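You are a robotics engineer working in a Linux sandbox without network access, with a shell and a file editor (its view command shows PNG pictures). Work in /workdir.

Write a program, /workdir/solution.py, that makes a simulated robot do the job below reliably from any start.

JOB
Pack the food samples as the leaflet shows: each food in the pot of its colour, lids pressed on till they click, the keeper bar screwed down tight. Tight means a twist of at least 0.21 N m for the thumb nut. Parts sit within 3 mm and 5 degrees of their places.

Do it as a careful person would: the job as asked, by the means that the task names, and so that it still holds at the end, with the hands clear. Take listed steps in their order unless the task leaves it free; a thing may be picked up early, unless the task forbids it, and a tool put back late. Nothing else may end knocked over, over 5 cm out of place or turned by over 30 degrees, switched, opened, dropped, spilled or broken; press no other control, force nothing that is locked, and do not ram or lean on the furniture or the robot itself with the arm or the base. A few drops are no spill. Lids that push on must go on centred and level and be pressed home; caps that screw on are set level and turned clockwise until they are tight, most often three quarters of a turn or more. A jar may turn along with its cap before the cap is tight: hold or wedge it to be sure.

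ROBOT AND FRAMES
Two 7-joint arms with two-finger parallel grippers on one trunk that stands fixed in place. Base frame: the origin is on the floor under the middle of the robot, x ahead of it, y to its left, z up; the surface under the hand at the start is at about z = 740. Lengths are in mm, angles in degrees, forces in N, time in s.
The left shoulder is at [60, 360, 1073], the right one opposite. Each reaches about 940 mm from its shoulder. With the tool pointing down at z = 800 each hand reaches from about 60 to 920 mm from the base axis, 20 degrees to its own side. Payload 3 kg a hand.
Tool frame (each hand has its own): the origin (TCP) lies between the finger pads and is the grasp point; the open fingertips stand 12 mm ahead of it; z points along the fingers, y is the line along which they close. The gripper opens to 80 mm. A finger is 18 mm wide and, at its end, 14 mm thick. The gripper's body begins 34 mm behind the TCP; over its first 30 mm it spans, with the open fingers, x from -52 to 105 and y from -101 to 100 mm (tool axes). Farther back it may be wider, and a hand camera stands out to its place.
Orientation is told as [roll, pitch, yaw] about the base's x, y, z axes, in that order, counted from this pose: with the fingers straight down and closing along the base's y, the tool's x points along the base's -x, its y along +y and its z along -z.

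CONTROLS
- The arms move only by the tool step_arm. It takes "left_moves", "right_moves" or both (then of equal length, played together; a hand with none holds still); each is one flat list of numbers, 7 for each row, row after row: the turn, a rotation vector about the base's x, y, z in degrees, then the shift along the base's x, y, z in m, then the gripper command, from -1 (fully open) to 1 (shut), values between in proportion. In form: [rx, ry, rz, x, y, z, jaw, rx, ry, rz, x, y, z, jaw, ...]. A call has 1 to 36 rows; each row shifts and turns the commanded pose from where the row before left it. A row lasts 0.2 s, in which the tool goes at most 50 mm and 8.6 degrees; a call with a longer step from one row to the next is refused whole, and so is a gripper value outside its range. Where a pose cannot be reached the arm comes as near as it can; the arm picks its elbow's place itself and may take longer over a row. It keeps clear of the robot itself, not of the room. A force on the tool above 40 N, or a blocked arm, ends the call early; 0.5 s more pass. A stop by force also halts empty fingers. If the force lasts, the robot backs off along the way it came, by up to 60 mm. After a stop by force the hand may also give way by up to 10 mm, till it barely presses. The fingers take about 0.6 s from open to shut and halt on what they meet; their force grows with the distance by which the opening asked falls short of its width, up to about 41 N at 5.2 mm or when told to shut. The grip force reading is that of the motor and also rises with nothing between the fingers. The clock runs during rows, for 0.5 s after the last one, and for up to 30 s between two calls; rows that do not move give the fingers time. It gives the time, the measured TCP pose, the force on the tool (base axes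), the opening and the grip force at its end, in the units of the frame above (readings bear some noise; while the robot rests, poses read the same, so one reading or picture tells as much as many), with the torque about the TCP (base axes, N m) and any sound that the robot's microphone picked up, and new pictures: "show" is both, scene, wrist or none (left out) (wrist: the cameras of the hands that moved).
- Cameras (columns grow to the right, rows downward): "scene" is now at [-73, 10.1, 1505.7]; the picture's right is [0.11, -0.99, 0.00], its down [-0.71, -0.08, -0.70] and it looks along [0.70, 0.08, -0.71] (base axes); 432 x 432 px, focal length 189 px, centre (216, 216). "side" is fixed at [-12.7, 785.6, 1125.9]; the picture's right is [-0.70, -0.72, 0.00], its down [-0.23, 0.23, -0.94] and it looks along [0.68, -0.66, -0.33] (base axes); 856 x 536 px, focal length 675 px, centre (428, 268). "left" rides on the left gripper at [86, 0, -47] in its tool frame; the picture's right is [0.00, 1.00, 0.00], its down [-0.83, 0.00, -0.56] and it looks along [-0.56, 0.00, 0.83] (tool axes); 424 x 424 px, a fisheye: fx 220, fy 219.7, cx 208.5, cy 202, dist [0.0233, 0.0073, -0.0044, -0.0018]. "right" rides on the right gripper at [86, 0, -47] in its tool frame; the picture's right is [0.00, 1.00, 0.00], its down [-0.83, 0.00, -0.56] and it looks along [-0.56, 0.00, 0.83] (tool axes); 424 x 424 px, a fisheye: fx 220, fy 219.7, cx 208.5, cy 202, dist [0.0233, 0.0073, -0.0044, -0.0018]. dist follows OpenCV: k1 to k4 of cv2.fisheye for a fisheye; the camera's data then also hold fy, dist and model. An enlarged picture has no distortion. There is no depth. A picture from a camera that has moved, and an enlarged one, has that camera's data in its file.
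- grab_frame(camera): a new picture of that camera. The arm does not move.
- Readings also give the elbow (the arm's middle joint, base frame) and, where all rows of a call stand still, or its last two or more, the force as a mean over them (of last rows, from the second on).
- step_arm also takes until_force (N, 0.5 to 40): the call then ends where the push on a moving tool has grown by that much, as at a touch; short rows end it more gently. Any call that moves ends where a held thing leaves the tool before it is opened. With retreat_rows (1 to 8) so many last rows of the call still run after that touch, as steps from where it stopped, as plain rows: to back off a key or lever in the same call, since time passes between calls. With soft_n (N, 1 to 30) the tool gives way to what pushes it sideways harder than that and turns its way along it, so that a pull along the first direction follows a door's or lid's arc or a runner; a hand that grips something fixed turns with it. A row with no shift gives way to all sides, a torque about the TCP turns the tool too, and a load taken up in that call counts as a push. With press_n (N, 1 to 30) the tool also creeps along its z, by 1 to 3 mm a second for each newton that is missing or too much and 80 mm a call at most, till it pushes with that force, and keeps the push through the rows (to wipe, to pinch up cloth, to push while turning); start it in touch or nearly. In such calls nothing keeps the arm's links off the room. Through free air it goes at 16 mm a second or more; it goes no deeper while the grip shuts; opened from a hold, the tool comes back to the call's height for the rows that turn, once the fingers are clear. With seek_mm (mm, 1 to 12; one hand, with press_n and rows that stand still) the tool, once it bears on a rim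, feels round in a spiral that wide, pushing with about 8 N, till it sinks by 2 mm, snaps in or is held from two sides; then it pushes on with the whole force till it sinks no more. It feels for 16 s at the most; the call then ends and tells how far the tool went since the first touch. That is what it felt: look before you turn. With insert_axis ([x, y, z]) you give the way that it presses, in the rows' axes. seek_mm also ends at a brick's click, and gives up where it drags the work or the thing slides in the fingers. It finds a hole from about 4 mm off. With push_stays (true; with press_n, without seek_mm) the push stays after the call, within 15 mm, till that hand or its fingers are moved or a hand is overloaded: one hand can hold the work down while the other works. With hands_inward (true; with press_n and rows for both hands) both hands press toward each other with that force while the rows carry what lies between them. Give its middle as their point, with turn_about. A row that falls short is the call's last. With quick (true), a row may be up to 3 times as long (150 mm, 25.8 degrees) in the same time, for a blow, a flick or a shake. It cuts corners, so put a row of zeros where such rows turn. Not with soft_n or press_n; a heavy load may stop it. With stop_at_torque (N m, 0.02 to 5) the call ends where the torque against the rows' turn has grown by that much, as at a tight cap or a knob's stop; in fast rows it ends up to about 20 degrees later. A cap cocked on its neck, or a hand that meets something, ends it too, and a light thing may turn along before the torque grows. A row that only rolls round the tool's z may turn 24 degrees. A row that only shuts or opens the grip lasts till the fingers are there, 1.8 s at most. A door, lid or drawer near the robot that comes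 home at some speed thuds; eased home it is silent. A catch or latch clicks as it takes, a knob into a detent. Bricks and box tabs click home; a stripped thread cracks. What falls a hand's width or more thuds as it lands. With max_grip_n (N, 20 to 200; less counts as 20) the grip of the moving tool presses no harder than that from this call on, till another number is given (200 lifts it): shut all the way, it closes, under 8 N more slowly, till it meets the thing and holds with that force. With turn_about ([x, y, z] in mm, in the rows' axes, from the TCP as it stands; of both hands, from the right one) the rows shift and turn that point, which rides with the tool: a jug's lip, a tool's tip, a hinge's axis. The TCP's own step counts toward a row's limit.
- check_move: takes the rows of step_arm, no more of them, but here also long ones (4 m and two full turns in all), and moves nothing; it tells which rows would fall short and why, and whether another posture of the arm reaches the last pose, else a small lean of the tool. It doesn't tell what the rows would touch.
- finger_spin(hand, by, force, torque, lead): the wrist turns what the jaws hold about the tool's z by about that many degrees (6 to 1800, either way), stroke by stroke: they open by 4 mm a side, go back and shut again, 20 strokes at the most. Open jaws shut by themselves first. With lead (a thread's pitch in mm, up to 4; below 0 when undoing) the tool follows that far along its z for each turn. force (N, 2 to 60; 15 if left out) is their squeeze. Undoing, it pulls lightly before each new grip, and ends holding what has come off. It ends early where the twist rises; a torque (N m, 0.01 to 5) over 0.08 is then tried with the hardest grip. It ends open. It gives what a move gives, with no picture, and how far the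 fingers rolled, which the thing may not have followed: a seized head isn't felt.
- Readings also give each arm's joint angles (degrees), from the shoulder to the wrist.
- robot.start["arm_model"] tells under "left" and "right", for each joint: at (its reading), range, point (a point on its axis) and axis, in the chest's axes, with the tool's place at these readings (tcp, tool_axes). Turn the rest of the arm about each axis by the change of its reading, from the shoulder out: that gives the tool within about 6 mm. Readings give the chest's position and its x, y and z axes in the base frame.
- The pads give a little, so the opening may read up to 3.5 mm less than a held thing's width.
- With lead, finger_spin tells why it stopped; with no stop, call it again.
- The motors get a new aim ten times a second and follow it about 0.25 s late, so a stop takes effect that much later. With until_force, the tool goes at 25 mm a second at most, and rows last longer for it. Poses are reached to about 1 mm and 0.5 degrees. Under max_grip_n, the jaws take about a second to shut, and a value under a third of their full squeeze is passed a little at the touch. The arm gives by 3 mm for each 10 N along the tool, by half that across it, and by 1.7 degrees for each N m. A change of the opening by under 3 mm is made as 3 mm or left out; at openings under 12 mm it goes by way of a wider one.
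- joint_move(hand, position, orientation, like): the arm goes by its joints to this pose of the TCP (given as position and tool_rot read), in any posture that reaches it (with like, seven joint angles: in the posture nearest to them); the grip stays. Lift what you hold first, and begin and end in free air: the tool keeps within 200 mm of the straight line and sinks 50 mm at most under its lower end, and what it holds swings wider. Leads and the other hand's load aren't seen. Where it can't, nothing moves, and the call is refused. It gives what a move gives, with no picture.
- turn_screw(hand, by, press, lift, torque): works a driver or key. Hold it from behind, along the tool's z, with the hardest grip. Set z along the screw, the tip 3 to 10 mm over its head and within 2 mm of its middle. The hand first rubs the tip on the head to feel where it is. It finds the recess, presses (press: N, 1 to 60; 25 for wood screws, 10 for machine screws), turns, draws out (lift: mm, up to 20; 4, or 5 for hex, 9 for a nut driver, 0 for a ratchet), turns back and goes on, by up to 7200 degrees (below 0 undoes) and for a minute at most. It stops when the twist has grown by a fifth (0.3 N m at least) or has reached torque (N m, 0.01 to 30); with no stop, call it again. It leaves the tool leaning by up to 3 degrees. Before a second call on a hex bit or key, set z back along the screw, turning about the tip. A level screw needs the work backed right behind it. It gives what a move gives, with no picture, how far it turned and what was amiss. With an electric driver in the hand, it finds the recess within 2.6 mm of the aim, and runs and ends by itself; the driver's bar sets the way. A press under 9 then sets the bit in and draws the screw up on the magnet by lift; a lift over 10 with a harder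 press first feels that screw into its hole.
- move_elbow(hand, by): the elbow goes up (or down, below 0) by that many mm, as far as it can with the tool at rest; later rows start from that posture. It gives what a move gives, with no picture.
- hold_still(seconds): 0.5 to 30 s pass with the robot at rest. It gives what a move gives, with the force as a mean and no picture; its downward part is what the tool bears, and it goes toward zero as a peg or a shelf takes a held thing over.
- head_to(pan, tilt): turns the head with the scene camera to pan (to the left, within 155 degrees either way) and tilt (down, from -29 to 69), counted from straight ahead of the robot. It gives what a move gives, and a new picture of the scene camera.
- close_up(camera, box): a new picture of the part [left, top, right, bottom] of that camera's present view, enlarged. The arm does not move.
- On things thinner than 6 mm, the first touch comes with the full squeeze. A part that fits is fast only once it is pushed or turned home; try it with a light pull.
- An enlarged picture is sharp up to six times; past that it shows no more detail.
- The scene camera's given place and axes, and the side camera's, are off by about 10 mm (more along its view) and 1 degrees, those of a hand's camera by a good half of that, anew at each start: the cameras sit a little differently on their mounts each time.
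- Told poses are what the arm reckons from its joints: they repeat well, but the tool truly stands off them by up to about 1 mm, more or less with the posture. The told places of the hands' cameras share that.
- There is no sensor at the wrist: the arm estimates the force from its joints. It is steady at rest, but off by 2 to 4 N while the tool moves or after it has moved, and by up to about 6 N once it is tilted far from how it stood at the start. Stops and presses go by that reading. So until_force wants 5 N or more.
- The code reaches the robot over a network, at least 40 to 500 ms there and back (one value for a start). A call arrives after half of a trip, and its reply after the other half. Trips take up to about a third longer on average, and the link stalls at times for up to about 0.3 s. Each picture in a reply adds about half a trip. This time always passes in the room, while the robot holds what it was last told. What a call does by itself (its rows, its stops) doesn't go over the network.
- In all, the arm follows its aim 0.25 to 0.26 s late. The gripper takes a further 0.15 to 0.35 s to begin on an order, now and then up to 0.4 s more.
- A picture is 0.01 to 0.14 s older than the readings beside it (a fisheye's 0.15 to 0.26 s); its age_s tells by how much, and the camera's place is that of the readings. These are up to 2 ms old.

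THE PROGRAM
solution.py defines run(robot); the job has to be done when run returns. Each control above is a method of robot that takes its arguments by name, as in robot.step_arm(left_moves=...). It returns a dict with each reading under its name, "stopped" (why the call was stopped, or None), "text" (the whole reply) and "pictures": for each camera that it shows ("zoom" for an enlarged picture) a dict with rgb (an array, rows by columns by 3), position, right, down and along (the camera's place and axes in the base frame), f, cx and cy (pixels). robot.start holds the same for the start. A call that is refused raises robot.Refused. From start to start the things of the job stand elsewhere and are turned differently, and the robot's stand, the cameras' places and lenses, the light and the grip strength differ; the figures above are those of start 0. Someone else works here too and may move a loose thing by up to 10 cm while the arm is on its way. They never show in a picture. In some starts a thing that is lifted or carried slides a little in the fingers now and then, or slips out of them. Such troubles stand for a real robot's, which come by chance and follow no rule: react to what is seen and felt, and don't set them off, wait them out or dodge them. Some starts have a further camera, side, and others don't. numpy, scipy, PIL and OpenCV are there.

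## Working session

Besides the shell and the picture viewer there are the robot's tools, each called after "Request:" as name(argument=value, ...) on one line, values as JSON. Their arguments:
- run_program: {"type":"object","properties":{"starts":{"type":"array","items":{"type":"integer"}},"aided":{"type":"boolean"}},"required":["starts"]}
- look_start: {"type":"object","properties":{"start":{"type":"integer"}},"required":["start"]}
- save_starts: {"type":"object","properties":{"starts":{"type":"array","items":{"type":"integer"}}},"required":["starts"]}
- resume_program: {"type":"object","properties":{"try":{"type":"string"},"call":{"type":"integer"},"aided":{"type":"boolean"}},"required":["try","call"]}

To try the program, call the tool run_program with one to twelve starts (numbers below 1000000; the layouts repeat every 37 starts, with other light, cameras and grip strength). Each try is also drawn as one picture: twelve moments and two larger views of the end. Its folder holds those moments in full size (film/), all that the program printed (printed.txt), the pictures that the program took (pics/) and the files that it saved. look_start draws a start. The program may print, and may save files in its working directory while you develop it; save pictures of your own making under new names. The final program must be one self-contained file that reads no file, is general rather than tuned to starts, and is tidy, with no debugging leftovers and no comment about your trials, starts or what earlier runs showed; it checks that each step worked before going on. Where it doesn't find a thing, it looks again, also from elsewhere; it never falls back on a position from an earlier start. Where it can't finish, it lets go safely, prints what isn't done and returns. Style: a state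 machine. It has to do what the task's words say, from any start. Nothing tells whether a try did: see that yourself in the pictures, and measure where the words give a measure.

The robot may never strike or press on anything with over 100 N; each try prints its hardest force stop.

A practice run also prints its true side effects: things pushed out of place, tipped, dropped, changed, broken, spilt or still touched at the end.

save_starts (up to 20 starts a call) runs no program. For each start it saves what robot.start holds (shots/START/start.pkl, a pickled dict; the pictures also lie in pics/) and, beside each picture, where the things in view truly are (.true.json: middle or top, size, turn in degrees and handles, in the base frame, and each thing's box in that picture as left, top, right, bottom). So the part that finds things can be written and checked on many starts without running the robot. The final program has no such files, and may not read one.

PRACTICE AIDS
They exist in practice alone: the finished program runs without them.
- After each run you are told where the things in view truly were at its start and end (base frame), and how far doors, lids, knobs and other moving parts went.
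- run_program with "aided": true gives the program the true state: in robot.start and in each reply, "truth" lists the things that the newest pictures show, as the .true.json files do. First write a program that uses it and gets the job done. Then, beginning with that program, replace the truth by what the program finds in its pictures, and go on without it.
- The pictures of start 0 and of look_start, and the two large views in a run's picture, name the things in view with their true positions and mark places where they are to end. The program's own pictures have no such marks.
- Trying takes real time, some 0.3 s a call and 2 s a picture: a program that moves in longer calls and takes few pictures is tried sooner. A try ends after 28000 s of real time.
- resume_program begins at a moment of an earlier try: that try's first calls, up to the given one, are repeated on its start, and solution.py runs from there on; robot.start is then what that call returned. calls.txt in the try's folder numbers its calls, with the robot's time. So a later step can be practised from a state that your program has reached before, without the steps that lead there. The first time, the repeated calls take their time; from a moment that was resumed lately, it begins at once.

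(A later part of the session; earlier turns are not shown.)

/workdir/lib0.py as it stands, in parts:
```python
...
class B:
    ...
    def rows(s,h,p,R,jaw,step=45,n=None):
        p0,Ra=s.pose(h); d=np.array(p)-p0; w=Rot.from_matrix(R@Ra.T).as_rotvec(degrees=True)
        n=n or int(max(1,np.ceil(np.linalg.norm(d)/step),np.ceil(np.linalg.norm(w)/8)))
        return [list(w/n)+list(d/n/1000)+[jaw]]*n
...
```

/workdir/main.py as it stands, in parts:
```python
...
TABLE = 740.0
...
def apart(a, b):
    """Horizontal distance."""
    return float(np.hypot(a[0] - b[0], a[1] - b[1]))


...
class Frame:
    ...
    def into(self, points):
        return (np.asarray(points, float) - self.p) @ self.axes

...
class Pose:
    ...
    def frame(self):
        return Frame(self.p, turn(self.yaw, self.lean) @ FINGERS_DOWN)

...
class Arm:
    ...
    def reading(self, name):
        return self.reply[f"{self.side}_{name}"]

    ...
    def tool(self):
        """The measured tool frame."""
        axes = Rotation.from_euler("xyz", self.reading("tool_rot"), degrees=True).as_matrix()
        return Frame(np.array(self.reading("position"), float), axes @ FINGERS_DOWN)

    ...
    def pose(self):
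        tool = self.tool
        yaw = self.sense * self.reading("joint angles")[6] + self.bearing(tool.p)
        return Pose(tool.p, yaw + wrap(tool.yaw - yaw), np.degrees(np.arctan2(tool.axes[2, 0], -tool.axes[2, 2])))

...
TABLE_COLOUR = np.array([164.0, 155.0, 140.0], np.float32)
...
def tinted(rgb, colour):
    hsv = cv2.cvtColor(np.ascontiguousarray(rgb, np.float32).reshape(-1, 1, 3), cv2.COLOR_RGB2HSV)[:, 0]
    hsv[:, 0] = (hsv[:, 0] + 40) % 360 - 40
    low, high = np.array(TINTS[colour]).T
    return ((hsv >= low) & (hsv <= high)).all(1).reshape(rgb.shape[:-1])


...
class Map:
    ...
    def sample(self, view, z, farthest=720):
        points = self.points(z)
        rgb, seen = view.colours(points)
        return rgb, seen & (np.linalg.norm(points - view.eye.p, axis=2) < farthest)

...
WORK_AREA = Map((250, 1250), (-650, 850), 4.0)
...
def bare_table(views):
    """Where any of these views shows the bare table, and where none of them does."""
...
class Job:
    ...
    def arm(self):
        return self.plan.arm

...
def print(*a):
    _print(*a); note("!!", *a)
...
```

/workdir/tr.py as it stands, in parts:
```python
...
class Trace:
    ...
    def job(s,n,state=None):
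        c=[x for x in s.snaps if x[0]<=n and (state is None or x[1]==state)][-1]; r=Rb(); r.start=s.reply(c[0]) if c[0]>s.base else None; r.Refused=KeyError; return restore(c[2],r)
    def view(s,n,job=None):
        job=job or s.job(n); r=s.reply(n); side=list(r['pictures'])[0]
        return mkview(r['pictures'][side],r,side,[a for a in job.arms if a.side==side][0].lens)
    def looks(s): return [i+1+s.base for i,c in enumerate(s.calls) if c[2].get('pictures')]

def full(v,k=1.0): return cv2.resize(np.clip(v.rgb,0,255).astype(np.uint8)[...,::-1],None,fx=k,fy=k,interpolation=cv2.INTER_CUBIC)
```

```bash
cd /workdir && for r in 47 39; do echo == $r; grep -n -B12 "!!" runs/034_start$r/log.txt | cut -c1-190 | grep -v "carrier \|untwist" | head -70; done
```

```text
== 47
45-[64] GRASP  t=149
46-   [66] support 0.75 96
47-   [66] sight brown pot [583.79 374.24 740.  ] [ 0.26 -0.06  0.  ] -0.00 True
48-   [69] gripped 49.00 49.69 24.80 [ 0.11 -0.44 -0.3 ]
49-   [70] held [ 0.61  0.47 41.7 ] [-0.29 -0.14  0.  ] 0.00 0.64 75
50-[72] CARRY  t=164
51-   [74] in hand [-0.43 -0.37  0.05] 0.10 0.93 0.85 73 48.70
53-[74] SEAT  t=168
54-   [78] hop [0. 0. 0.] -4.60 [-0.11  0.1 ] [-0.3 -1.4  2.4]
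55-   [80] << step_arm stopped in row 4 (left hand): the force on the tool changed by as much as was asked; the commanded pose now lies on the row's line, as far along as the tool got
56-   [80] down 5.20 [-0.5 -0.5  2.4]
57:   [80] !! seat: the brown pot does not come to rest in its place
--
345-[389] CHOOSE ('lid', 'red') t=757
346-[389] APPROACH  t=757
347-   [389] plan lid 0 left 0.52 <[445. 502. 755.] y15 l0> <[669. 250. 798.] y16 l0> None
348-   [391] score 1.00
349-   [391] sight lid [444.79 502.63 740.  ] [0.2  0.15 0.  ] -0.00 True
350-[391] GRASP  t=763
351-   [393] support 0.96 96
352-   [393] sight lid [444.65 502.81 740.  ] [-0.14  0.18  0.  ] -0.00 True
353-   [396] gripped 56.40 57.08 24.90 [ 0.35 -0.01  0.6 ]
354-   [397] held [-1.02 -0.08 15.6 ] [1.34 0.25 0.  ] -0.00 0.80 84
355-[399] CARRY  t=778
356-   [400] << step_arm stopped in row 6 (left hand): the held thing left the tool; the commanded pose is now the measured one
357:   [400] !! carry: the left hand has lost what it held
--
481-   [553] hop [0. 0. 0.] -2.50 [0.14 0.13] [-1.7  1.5  3.4]
482-   [557] hop [0.  0.  1.2] -2.40 [-0.58  0.12] [-1.  -0.5  0.3]
483-   [560] << step_arm stopped in row 5 (right hand): the force on the tool changed by as much as was asked; the commanded pose now lies on the row's line, as far along as the tool got
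484-   [560] hop [ 0.   0.  -1.2] -1.90 [0.16 0.04] [-0.5 -0.3  0.1]
485-   [565] << step_arm stopped in row 5 (right hand): the force on the tool changed by as much as was asked; the commanded pose now lies on the row's line, as far along as the tool got
486-   [565] hop [0.  0.  2.4] -1.20 [-0.5  -0.18] [0.9 0.  0.2]
487-   [570] << step_arm stopped in row 5 (right hand): the force on the tool changed by as much as was asked; the commanded pose now lies on the row's line, as far along as the tool got
488-   [570] hop [ 0.   0.  -2.4] -1.70 [-0.42  0.44] [-0.3  0.6 -0.2]
489-   [575] << step_arm stopped in row 5 (right hand): the force on the tool changed by as much as was asked; the commanded pose now lies on the row's line, as far along as the tool got
490-   [575] hop [0.  0.  3.6] -1.00 [0.08 0.31] [ 1.7 -0.1 -1.4]
491-   [579] << step_arm stopped in row 5 (right hand): the force on the tool changed by as much as was asked; the commanded pose now lies on the row's line, as far along as the tool got
492-   [579] hop [ 0.   0.  -3.6] -0.89 [0.5  0.74] [-0.1 -0.8  0.5]
493:   [580] !! seat: the keeper bar does not find its way in
== 39
90-   [122] check white pot [-0.03  0.41  0.  ] 0.72
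91-[122] CHOOSE ('pot', 'red') t=234
92-[122] APPROACH  t=234
93-   [122] plan red pot 0 left 1.29 <[730. 380. 782.] y-15 l0> <[577.  21. 789.] y-1 l0> None
94-   [124] score 0.79
95-   [124] sight red pot [730.33 379.75 740.  ] [ 0.41 -0.33  0.  ] -0.00 True
96-[124] GRASP  t=240
97-   [126] support 0.86 96
98-   [126] sight red pot [730.59 379.7  740.  ] [ 0.26 -0.05  0.  ] -0.00 True
99-   [129] gripped 48.90 49.69 21.80 [-0.09  0.2  -0.3 ]
100-   [130] held [-0.22 -0.33 41.7 ] [ 0.04 -0.18  0.  ] 0.00 0.71 77
101-   [132] << step_arm stopped in row 4 (left hand): the held thing left the tool; the commanded pose is now the measured one
102:   [132] !! grasp: the left hand has lost what it held
--
264-   [323] << move_elbow None right hand out of reach, approached as far as the arm can: row 1
266-   [325] score 1.00
267-   [325] sight watermelon [ 582.45 -243.81  744.  ] [-0.39  0.15  0.  ] 30.30 True
268-[325] GRASP  t=603
269-   [327] support 0.98 56
270-   [327] sight watermelon [ 582.64 -243.99  744.  ] [ 0.18 -0.19  0.  ] 32.51 True
271-   [330] << step_arm stopped in row 1 (right hand): the held thing left the tool; the commanded pose is now the measured one
272-   [330] pinch 22.10 17.90 20.10
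273-   [330] gripped 17.90 23.30 20.10 [0.16 0.29 0.4 ]
274-   [331] held [-0.45  1.71 22.39] [-0.4   1.87  0.  ] 2.01 0.91 33
275-[333] CARRY  t=616
276:   [335] !! carry: the watermelon has slipped out
--
446-[527] CHOOSE ('lid', 'green') t=921
447-[527] APPROACH  t=921
448-   [527] plan lid 0 left 3.71 <[581. 505. 755.] y15 l0> <[579. 103. 798.] y-21 l0> None
449-   [529] score 1.00
450-   [529] sight lid [581.17 505.26 740.  ] [-0. -0.  0.] -0.00 True
451-[529] GRASP  t=928
452-   [531] support 0.96 96
453-   [531] sight lid [581.65 505.59 740.  ] [0.47 0.33 0.  ] -0.00 True
454-   [534] gripped 56.40 57.08 36.10 [-0.65 -0.49 -0.2 ]
455-   [535] held [-1.37 -0.06 14.8 ] [ 0.69 -0.22  0.  ] -0.00 0.79 82
456-[537] CARRY  t=941
457-   [538] << step_arm stopped in row 7 (left hand): the held thing left the tool; the commanded pose is now the measured one heard: thud
458:   [538] !! carry: the left hand has lost what it held
--
590-   [769] << step_arm None heard: pop, pop
591-   [771] << step_arm None heard: snap, snap
592-   [779] << step_arm None heard: pop
593-   [780] stroke -80.30 -100.10 [0.02 0.08 0.13 0.17 0.14 0.1  0.29 0.11] 0.31 20.30 [619.9 100.2 817.8] 15 14
595-   [785] << step_arm None heard: snap
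596-   [795] << step_arm None heard: pop, pop, pop, pop
597-   [796] << step_arm None heard: snap, snap, snap, snap
598-   [796] stroke -100.10 -120.10 [0.2  0.29 0.35 0.36 0.22 0.31 0.32 0.39] 0.47 27.10 [618.7 101.8 817.9] 19 19
600-   [801] << step_arm stopped in row 1 (left hand): the force on the tool passed its limit at 61 N (the readings are from after the stop); the commanded pose is now the measured one heard
601:   [801] !! tighten: the jaws do not hold the thumb nut
```

```bash
cd /workdir && grep " X " runs/037_start61/log.txt | cut -c1-220; grep -n "spin\|stroke" runs/034_start49/log.txt | cut -c1-200 | head -24; cat ed.py build.py x6.py
```

```text
   [683] X 25 [ 0.1   0.    0.    0.09  0.07  0.01 -0.01  0.09  0.1   0.  ] held 0.04 push 8.00 z 824.10 824.10 g 28.90 carrier 0.15 0 0
   [701] X 25 [ 0.03 -0.06 -0.02 -0.05  0.03  0.15  0.1   0.19  0.18  0.17] held 0.13 push 10.20 z 824.50 824.50 g 28.50 carrier -0.36 0 0
   [717] X 25 [0.23 0.11 0.1  0.14 0.17 0.09 0.2  0.07 0.17 0.17] held 0.23 push 9.80 z 824.30 824.80 g 28.50 carrier 0.40 0 0
   [735] X 25 [0.28 0.27 0.22 0.23 0.32 0.29 0.24 0.2  0.3  0.38] held 0.30 push 9.10 z 825.00 825.00 g 28.50 carrier 0.30 0 0
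   [752] X 25 [0.27 0.26 0.29 0.31 0.24 0.29 0.28 0.33 0.44 0.47] held 0.47 push 9.20 z 824.30 824.20 g 28.50 carrier 0.23 6 6
   [770] X 25 [ 0.28  0.24  0.39  0.3   0.27  0.3  -0.1   0.06  0.27  0.44] held 0.26 push 5.00 z 822.00 824.30 g 28.90 carrier -0.06 9 9
   [786] X 25 [0.51 0.26 0.49 0.47 0.44 0.4  0.29 0.07 0.12 0.02] held 0.02 push 4.10 z 822.00 824.60 g 28.50 carrier -0.45 13 13
   [804] X 25 [0.16 0.31 0.43 0.32 0.28 0.29 0.23 0.11 0.08 0.12] held 0.27 push 5.30 z 822.10 825.10 g 28.50 carrier -0.21 17 17
   [822] X 25 [0.18 0.02 0.21 0.56 0.65 0.67 0.7  0.49 0.57 0.5 ] held 0.37 push 2.60 z 822.10 824.60 g 28.90 carrier -0.18 20 20
   [825] X 20 20
497:   [592] spin 720.00 6 [682.2  57.9 826.4] 44.90
498:   [593] spin 720.00 6 [682.3  57.7 823.5] 44.90
499:   [594] spin 660.00 8 [682.   57.5 821. ] 44.90
500:   [595] << finger_spin the twist at the wrist rose to the torque asked for
501:   [595] spin 17.00 2 [681.9  57.  821.4] 44.90
503:   [612] stroke 207.90 187.90 [0.15 0.09 0.1  0.14 0.07 0.1  0.19 0.13] 0.07 4.30 [683.9  57.5 820.6] 0 0
508:   [628] stroke 187.90 167.70 [0.17 0.18 0.24 0.16 0.21 0.27 0.33 0.28] 0.20 6.00 [681.8  56.4 818.7] 2 1
515:   [643] stroke 167.70 147.80 [0.14 0.32 0.32 0.27 0.29 0.32 0.32 0.51] 0.43 9.90 [681.8  54.7 818.9] 6 5
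524:   [659] stroke 147.80 128.40 [0.23 0.24 0.38 0.47 0.25 0.24 0.29 0.3 ] 0.37 9.40 [681.6  56.2 818.7] 9 7
534:   [673] stroke 128.40 108.30 [0.12 0.41 0.28 0.43 0.29 0.26 0.39 0.33] 0.36 7.40 [682.7  56.6 818.9] 16 14
def sub(f,a,b,n=1):
    p='/workdir/src/'+f+'.py' if '/' not in f else f; s=open(p).read(); assert s.count(a)==n,(f,s.count(a),a[:70]); open(p,'w').write(s.replace(a,b))
def between(f,a,z,b):
    p='/workdir/src/'+f+'.py'; s=open(p).read(); assert s.count(a)==1,(f,a); i=s.index(a); j=s.index(z,i+len(a)) if z else len(s); open(p,'w').write(s[:i]+b+s[j:])
"""build.py [run call [state] [experiment.py]]"""
import sys,glob,pickle,base64
src=''.join(open(f).read() for f in sorted(glob.glob('/workdir/src/*.py')))+open('/workdir/dev_wrap.py').read()
a=sys.argv[1:]
if a:
    run=sorted(glob.glob(f'/workdir/runs/{a[0]}*'),key=len)[0]
    calls,snaps,base=pickle.load(open(run+'/trace.pkl','rb'))
    c=[s for s in snaps if s[0]==int(a[1]) and (len(a)<3 or a[2]=='-' or s[1]==a[2])][0]
    src+=f'\nRESUME=({c[0]},{c[1]!r},{base64.b64encode(c[2])!r})\n'
    if len(a)>3: src+=open(a[3]).read()
    print(run,c[:2])
open('/workdir/solution.py','w').write(src)
compile(src,'s','exec')
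def experiment(j,s):
    Job.inspect=lambda self: State.DONE
    j.todo=j.todo[:1]; j.run(s)
```

```bash
cd /workdir && grep -n "plan \|!!\|lost \|set down" runs/034_start64/log.txt | cut -c1-200 | head -40; sed -n 268,286p runs/034_start55/log.txt | cut -c1-170
```

```text
21:   [39] plan orange pot 0 left 0.35 <[544. 473. 782.] y-15 l0> <[732. 101. 789.] y-16 l0> None
30:   [49] !! grasp: the left hand has lost what it held
34:   [56] lost orange pot 90:[607. 445. 740.] y-24 1.31 180:[610. 443. 740.] y-0 0.95
35:   [62] lost orange pot 90:[607. 445. 740.] y-24 1.77 180:[610. 443. 740.] y-0 1.26
37:   [62] plan orange pot 90 left 95.06 <[607. 445. 788.] y66 l0> <[570. 490. 788.] y-84 l0> [570. 490. 740.]
47:   [76] set down -0.10 [-0.3 -3.3  4. ]
50:   [79] plan orange pot 90 left 58.57 <[569. 490. 771.] y7 l-12> <[566. 487. 775.] y-143 l48> [570. 490. 740.]
54:   [81] plan orange pot 90 left 95.30 <[569. 501. 788.] y96 l0> <[570. 490. 788.] y96 l0> [570. 490. 740.]
64:   [95] set down 0.10 [ 0.8 -2.   3. ]
67:   [98] plan orange pot 90 left 55.60 <[570. 490. 771.] y6 l-12> <[566. 487. 775.] y-144 l48> [570. 490. 740.]
70:   [100] !! approach: the orange pot is not where it was
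74:   [109] lost orange pot 90:[570. 505. 740.] y-174 1.10 180:[573. 504. 740.] y-0 0.74
76:   [109] plan orange pot 90 left 95.30 <[570. 505. 788.] y96 l0> <[570. 490. 788.] y96 l0> [570. 490. 740.]
86:   [123] set down 0.60 [ 2.6 -2.9  1.3]
89:   [126] plan orange pot 90 left 54.24 <[567. 489. 772.] y6 l-30> <[565. 486. 771.] y-144 l48> [570. 490. 740.]
92:   [128] !! approach: the orange pot is not where it was
99:   [133] !! search: the left arm stopped: out of reach
106:   [135] !! search: the left arm stopped: out of reach
113:   [137] !! search: the left arm stopped: out of reach
120:   [139] !! search: the left arm stopped: out of reach
127:   [141] !! search: the left arm stopped: out of reach
134:   [143] !! search: the left arm stopped: out of reach
136:   [143] !! not done: orange pot, brown pot, white pot, red pot, green pot, yellow pot, orange food, brown food, white food, red food, green food, yellow food, orange lid, brown lid, white lid, re
   [330] carrier 4 [-0.34 -0.1   0.  ] 0.01 0.89 340
   [330] filled yellow pot 0.32 35
[330] CHOOSE ('lid', 'orange') t=680
[330] APPROACH  t=680
   [330] plan lid 0 left 0.48 <[355. 126. 755.] y-15 l0> <[611. 106. 798.] y-22 l0> None
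   [331] !! approach: the left arm finds no free way
[331] RECOVER  t=689
[331] CHOOSE ('lid', 'orange') t=689
[331] APPROACH  t=689
   [331] plan lid 0 left 0.72 <[355. 126. 755.] y-45 l0> <[611. 106. 798.] y-42 l0> None
   [331] !! approach: the left arm finds no free way
[331] RECOVER  t=689
[331] CHOOSE ('lid', 'orange') t=689
[331] APPROACH  t=689
   [331] plan lid 0 left 1.08 <[355. 126. 755.] y15 l0> <[611. 106. 798.] y-22 l0> None
   [331] !! approach: the left arm finds no free way
[331] RECOVER  t=689
[331] CHOOSE ('lid', 'orange') t=689
[331] APPROACH  t=689
```

```bash
cd /workdir && sed -n 47,93p runs/034_start64/log.txt | cut -c1-150 | grep -v "carrier " ; python3 - <<'E'
from tr import *
T=Trace('034_start64'); ims=[]
for n in (81,100,128):
    j=T.job(n-1,'APPROACH'); v=T.view(n,j); ims.append(full(v))
    print(n,[(p.name,p.frame.p[:2].round()) for p in j.bench.parts if p.frame and apart(p.frame.p,(570,490))<170])
cv2.imwrite('v.png',np.hstack(ims))
E
```

```text
   [76] set down -0.10 [-0.3 -3.3  4. ]
   [77] released [ 0.1 -3.8  1.3] 60.50 heard: thud
[79] APPROACH  t=191
   [79] plan orange pot 90 left 58.57 <[569. 490. 771.] y7 l-12> <[566. 487. 775.] y-143 l48> [570. 490. 740.]
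   [81] score 0.94
   [81] sight orange pot [569.1  501.47 740.  ] [-1.34 10.87  0.  ] -174.32 True
[81] APPROACH  t=196
   [81] plan orange pot 90 left 95.30 <[569. 501. 788.] y96 l0> <[570. 490. 788.] y96 l0> [570. 490. 740.]
   [83] score 0.62
   [83] sight orange pot [568.42 501.69 740.  ] [-0.68  0.21  0.  ] -174.35 True
[83] GRASP  t=201
   [85] support 0.61 56
   [85] sight orange pot [568.84 501.54 740.  ] [ 0.42 -0.15  0.  ] -173.83 True
   [88] gripped 44.50 42.20 24.10 [ 0.66 -0.24 -0.1 ]
   [89] held [-0.11  0.93 48.4 ] [-0.21 -0.06  0.  ] 0.51 0.79 42
[91] CARRY  t=217
[93] SET_DOWN  t=219
   [95] set down 0.10 [ 0.8 -2.   3. ]
   [96] released [ 0.4 -1.8  1.6] 60.50 heard: thud
[98] APPROACH  t=230
   [98] plan orange pot 90 left 55.60 <[570. 490. 771.] y6 l-12> <[566. 487. 775.] y-144 l48> [570. 490. 740.]
   [100] score 0.28
   [100] sight orange pot [571.07 497.78 740.  ] [0.11 7.84 0.  ] 176.08 False
   [100] !! approach: the orange pot is not where it was
[100] RECOVER  t=235
[103] CHOOSE ('pot', 'orange') t=241
[103] SEARCH  t=241
   [109] lost orange pot 90:[570. 505. 740.] y-174 1.10 180:[573. 504. 740.] y-0 0.74
[109] APPROACH  t=252
   [109] plan orange pot 90 left 95.30 <[570. 505. 788.] y96 l0> <[570. 490. 788.] y96 l0> [570. 490. 740.]
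   [111] score 0.57
   [111] sight orange pot [569.2  505.25 740.  ] [-1.01  0.61  0.  ] -175.21 True
[111] GRASP  t=261
   [113] support 0.68 56
   [113] sight orange pot [569.78 505.26 740.  ] [0.58 0.01 0.  ] -174.47 True
   [116] gripped 44.50 42.20 23.20 [-0.18 -0.26  0.4 ]
   [117] held [ 0.03 -0.02 48.9 ] [-0.17 -0.21  0.  ] -0.27 0.74 43
[119] CARRY  t=276
[121] SET_DOWN  t=279
   [123] set down 0.60 [ 2.6 -2.9  1.3]
   [124] released [ 2.9 -2.6  1.6] 60.50 heard: thud
[126] APPROACH  t=290
   [126] plan orange pot 90 left 54.24 <[567. 489. 772.] y6 l-30> <[565. 486. 771.] y-144 l48> [570. 490. 740.]
   [128] score 0.00
   [128] sight orange pot [574.81 492.67 740.  ] [4.67 2.93 0.  ] -174.04 False
   [128] !! approach: the orange pot is not where it was
[128] RECOVER  t=294
81 [('orange pot', array([570., 491.])), ('brown pot', array([656., 482.])), ('white pot', array([470., 393.])), ('yellow pot', array([534., 573.])), ('lid', array([558., 388.])), ('lid', array([652., 381.])), ('lid', array([434., 516.]))]
100 [('orange pot', array([571., 490.])), ('brown pot', array([656., 482.])), ('white pot', array([470., 394.])), ('yellow pot', array([534., 573.])), ('lid', array([558., 389.])), ('lid', array([652., 381.])), ('lid', array([433., 517.]))]
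128 [('orange pot', array([570., 490.])), ('brown pot', array([656., 482.])), ('white pot', array([470., 394.])), ('yellow pot', array([534., 574.])), ('lid', array([558., 389.])), ('lid', array([652., 381.])), ('lid', array([433., 517.]))]
```

View /workdir/v.png

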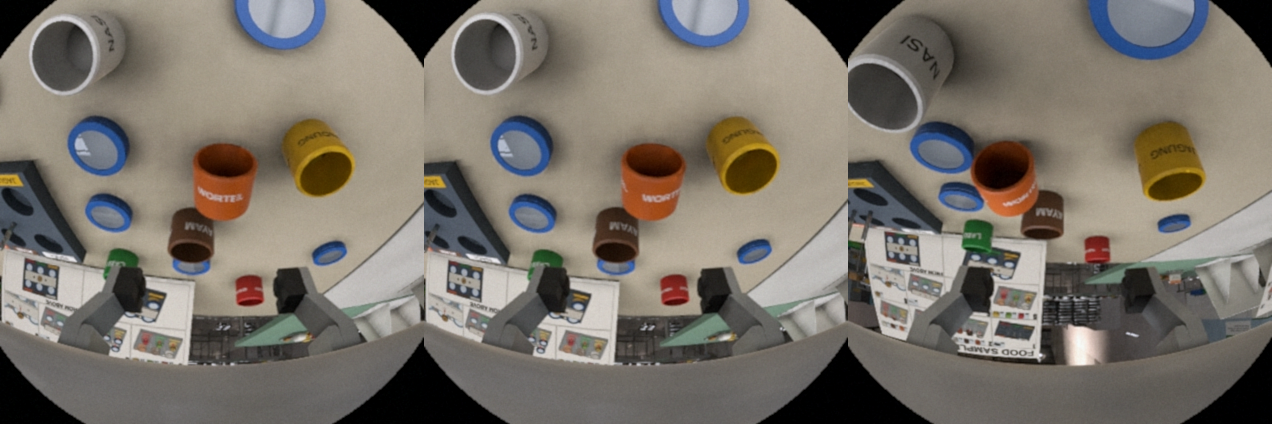

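```bash
cd /workdir && cat > t25.py <<'E'
from tr import *
ims=[]
for r in (64,38,39,40,45,47,48,49,50,55,61,72):
    T=Trace(f'034_start{r}'); n=[n for n,st,_ in T.snaps if st=='CHOOSE'][0]; j=T.job(n,'CHOOSE')
    views=[T.view(k,j) for k in T.looks()[:6]]
    bare,cov=bare_table(views)
    votes=seenn=0
    for view in views:
        rgb,seen=WORK_AREA.sample(view,TABLE+3); votes=votes+(seen&tinted(rgb,'table')&(rgb[...,0]<1.14*TABLE_COLOUR[0])).astype(int); seenn=seenn+seen.astype(int)
    im=np.zeros(bare.shape+(3,),np.uint8); im[cov]=(0,0,120); im[bare]=(110,110,110); im[(votes>=0.6*seenn)&(seenn>0)]=(230,230,230)
    h=cv2.convexHull(((np.array(j.bench.stood)[:,1::-1]-[-650,250])/4).astype(np.int32)); cv2.polylines(im,[h],True,(0,200,0),1)
    ims.append(im[::-1,::-1])
cv2.imwrite('v.png',np.vstack([np.hstack(ims[i:i+4]) for i in (0,4,8)]))
E
python3 t25.py
```

```text
(no output)
```

View /workdir/v.png

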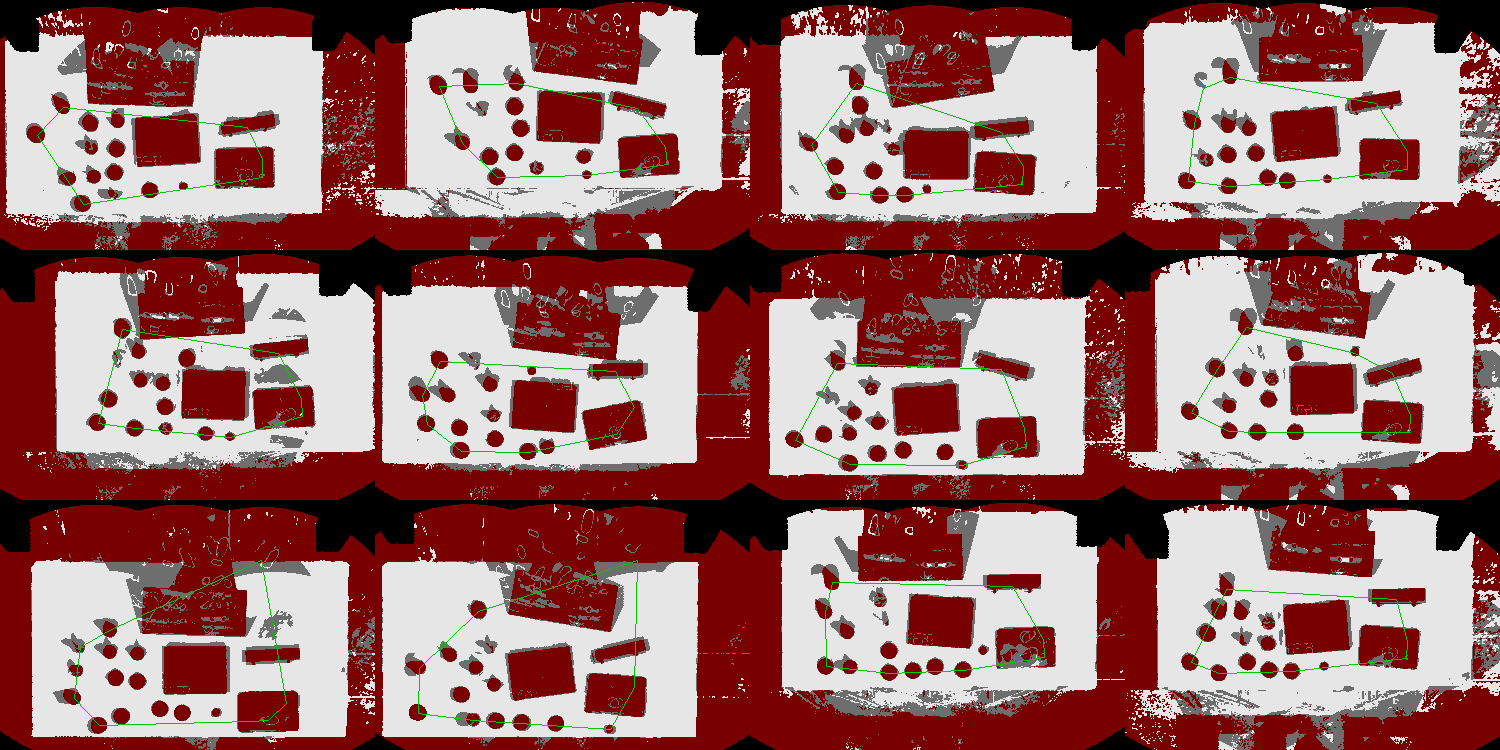

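```bash
cd /workdir && cp -r src src_v4 && python3 - <<'E'
from tr import *
# wrist angles in normal work, and a check of the estimate of the sixth joint
def est(arm,tool):
    x,y,z=tool.into(arm.shoulder); out,back=np.hypot(x,y)-88,-(z+207); d=np.hypot(out,back)
    return np.degrees(np.arctan2(out,back)-np.arccos(np.clip((d*d+392.8**2-326.6**2)/(2*392.8*d),-1,1)))-12.1
for r in (64,38,39,40,45,47,48,49,50,55,61,72):
    T=Trace(f'034_start{r}'); j=T.job(40); rows=[]
    for n,k,rep in T.calls:
        for a in j.arms:
            if a.side+'_moves' in k:
                a.reply=rep; q=a.reading('joint angles'); rows.append((q[4],q[5],est(a,a.tool),a.pose.lean))
    R=np.array(rows); i=np.abs(R[:,0]).argmax(); L=R[np.abs(R[:,3])>5]; k=L[:,2].argmin()
    print(r,'max j5',R[i].round(),'min j6',R[:,1].min(),'err',np.percentile(R[:,1]-R[:,2],[5,50,95]).round(),'leaned min',L[k].round())
E
```

```text
64 max j5 [-132.  -16.   -5.  -30.] min j6 -32.8 err [-19.   0.   2.] leaned min [-52. -26. -20. -30.]
38 max j5 [-56.  34.  23.  36.] min j6 3.8 err [-0.  0.  4.] leaned min [-10.   4.   4. -12.]
39 max j5 [-164.   21.  -43.   48.] min j6 3.4 err [-0.  0.  3.] leaned min [-164.   21.  -46.   48.]
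40 max j5 [-54.  34.  22.  36.] min j6 6.9 err [-0.  0.  3.] leaned min [ -4.   7.   7. -25.]
45 max j5 [-30.  42.  38.   0.] min j6 7.8 err [-0.  0.  3.] leaned min [-11.   8.   8. -25.]
47 max j5 [-32.  67.  59.  -0.] min j6 1.3 err [-0.  0.  2.] leaned min [ -6.   1.   1. -25.]
48 max j5 [-39.  59.  52.   0.] min j6 -0.5 err [-0.  0.  5.] leaned min [ -5.   1.   1. -25.]
49 max j5 [-94.  28.  -5.  36.] min j6 -10.0 err [-0.  0.  5.] leaned min [ -1. -10. -10. -18.]
50 max j5 [-43.  56.  49.  -6.] min j6 1.4 err [-0.  0.  6.] leaned min [ -2.   2.   1. -25.]
55 max j5 [-47.  27.  18.  -0.] min j6 -0.1 err [-0.  0.  4.] leaned min [ 29.  -0.  -1. -25.]
61 max j5 [-78.  54.  31.  42.] min j6 -3.7 err [-0.  0.  3.] leaned min [  9.  -4.  -4. -18.]
72 max j5 [-30.  58.  55.   0.] min j6 7.2 err [-0.  0.  1.] leaned min [ 14.   7.   7. -18.]
```

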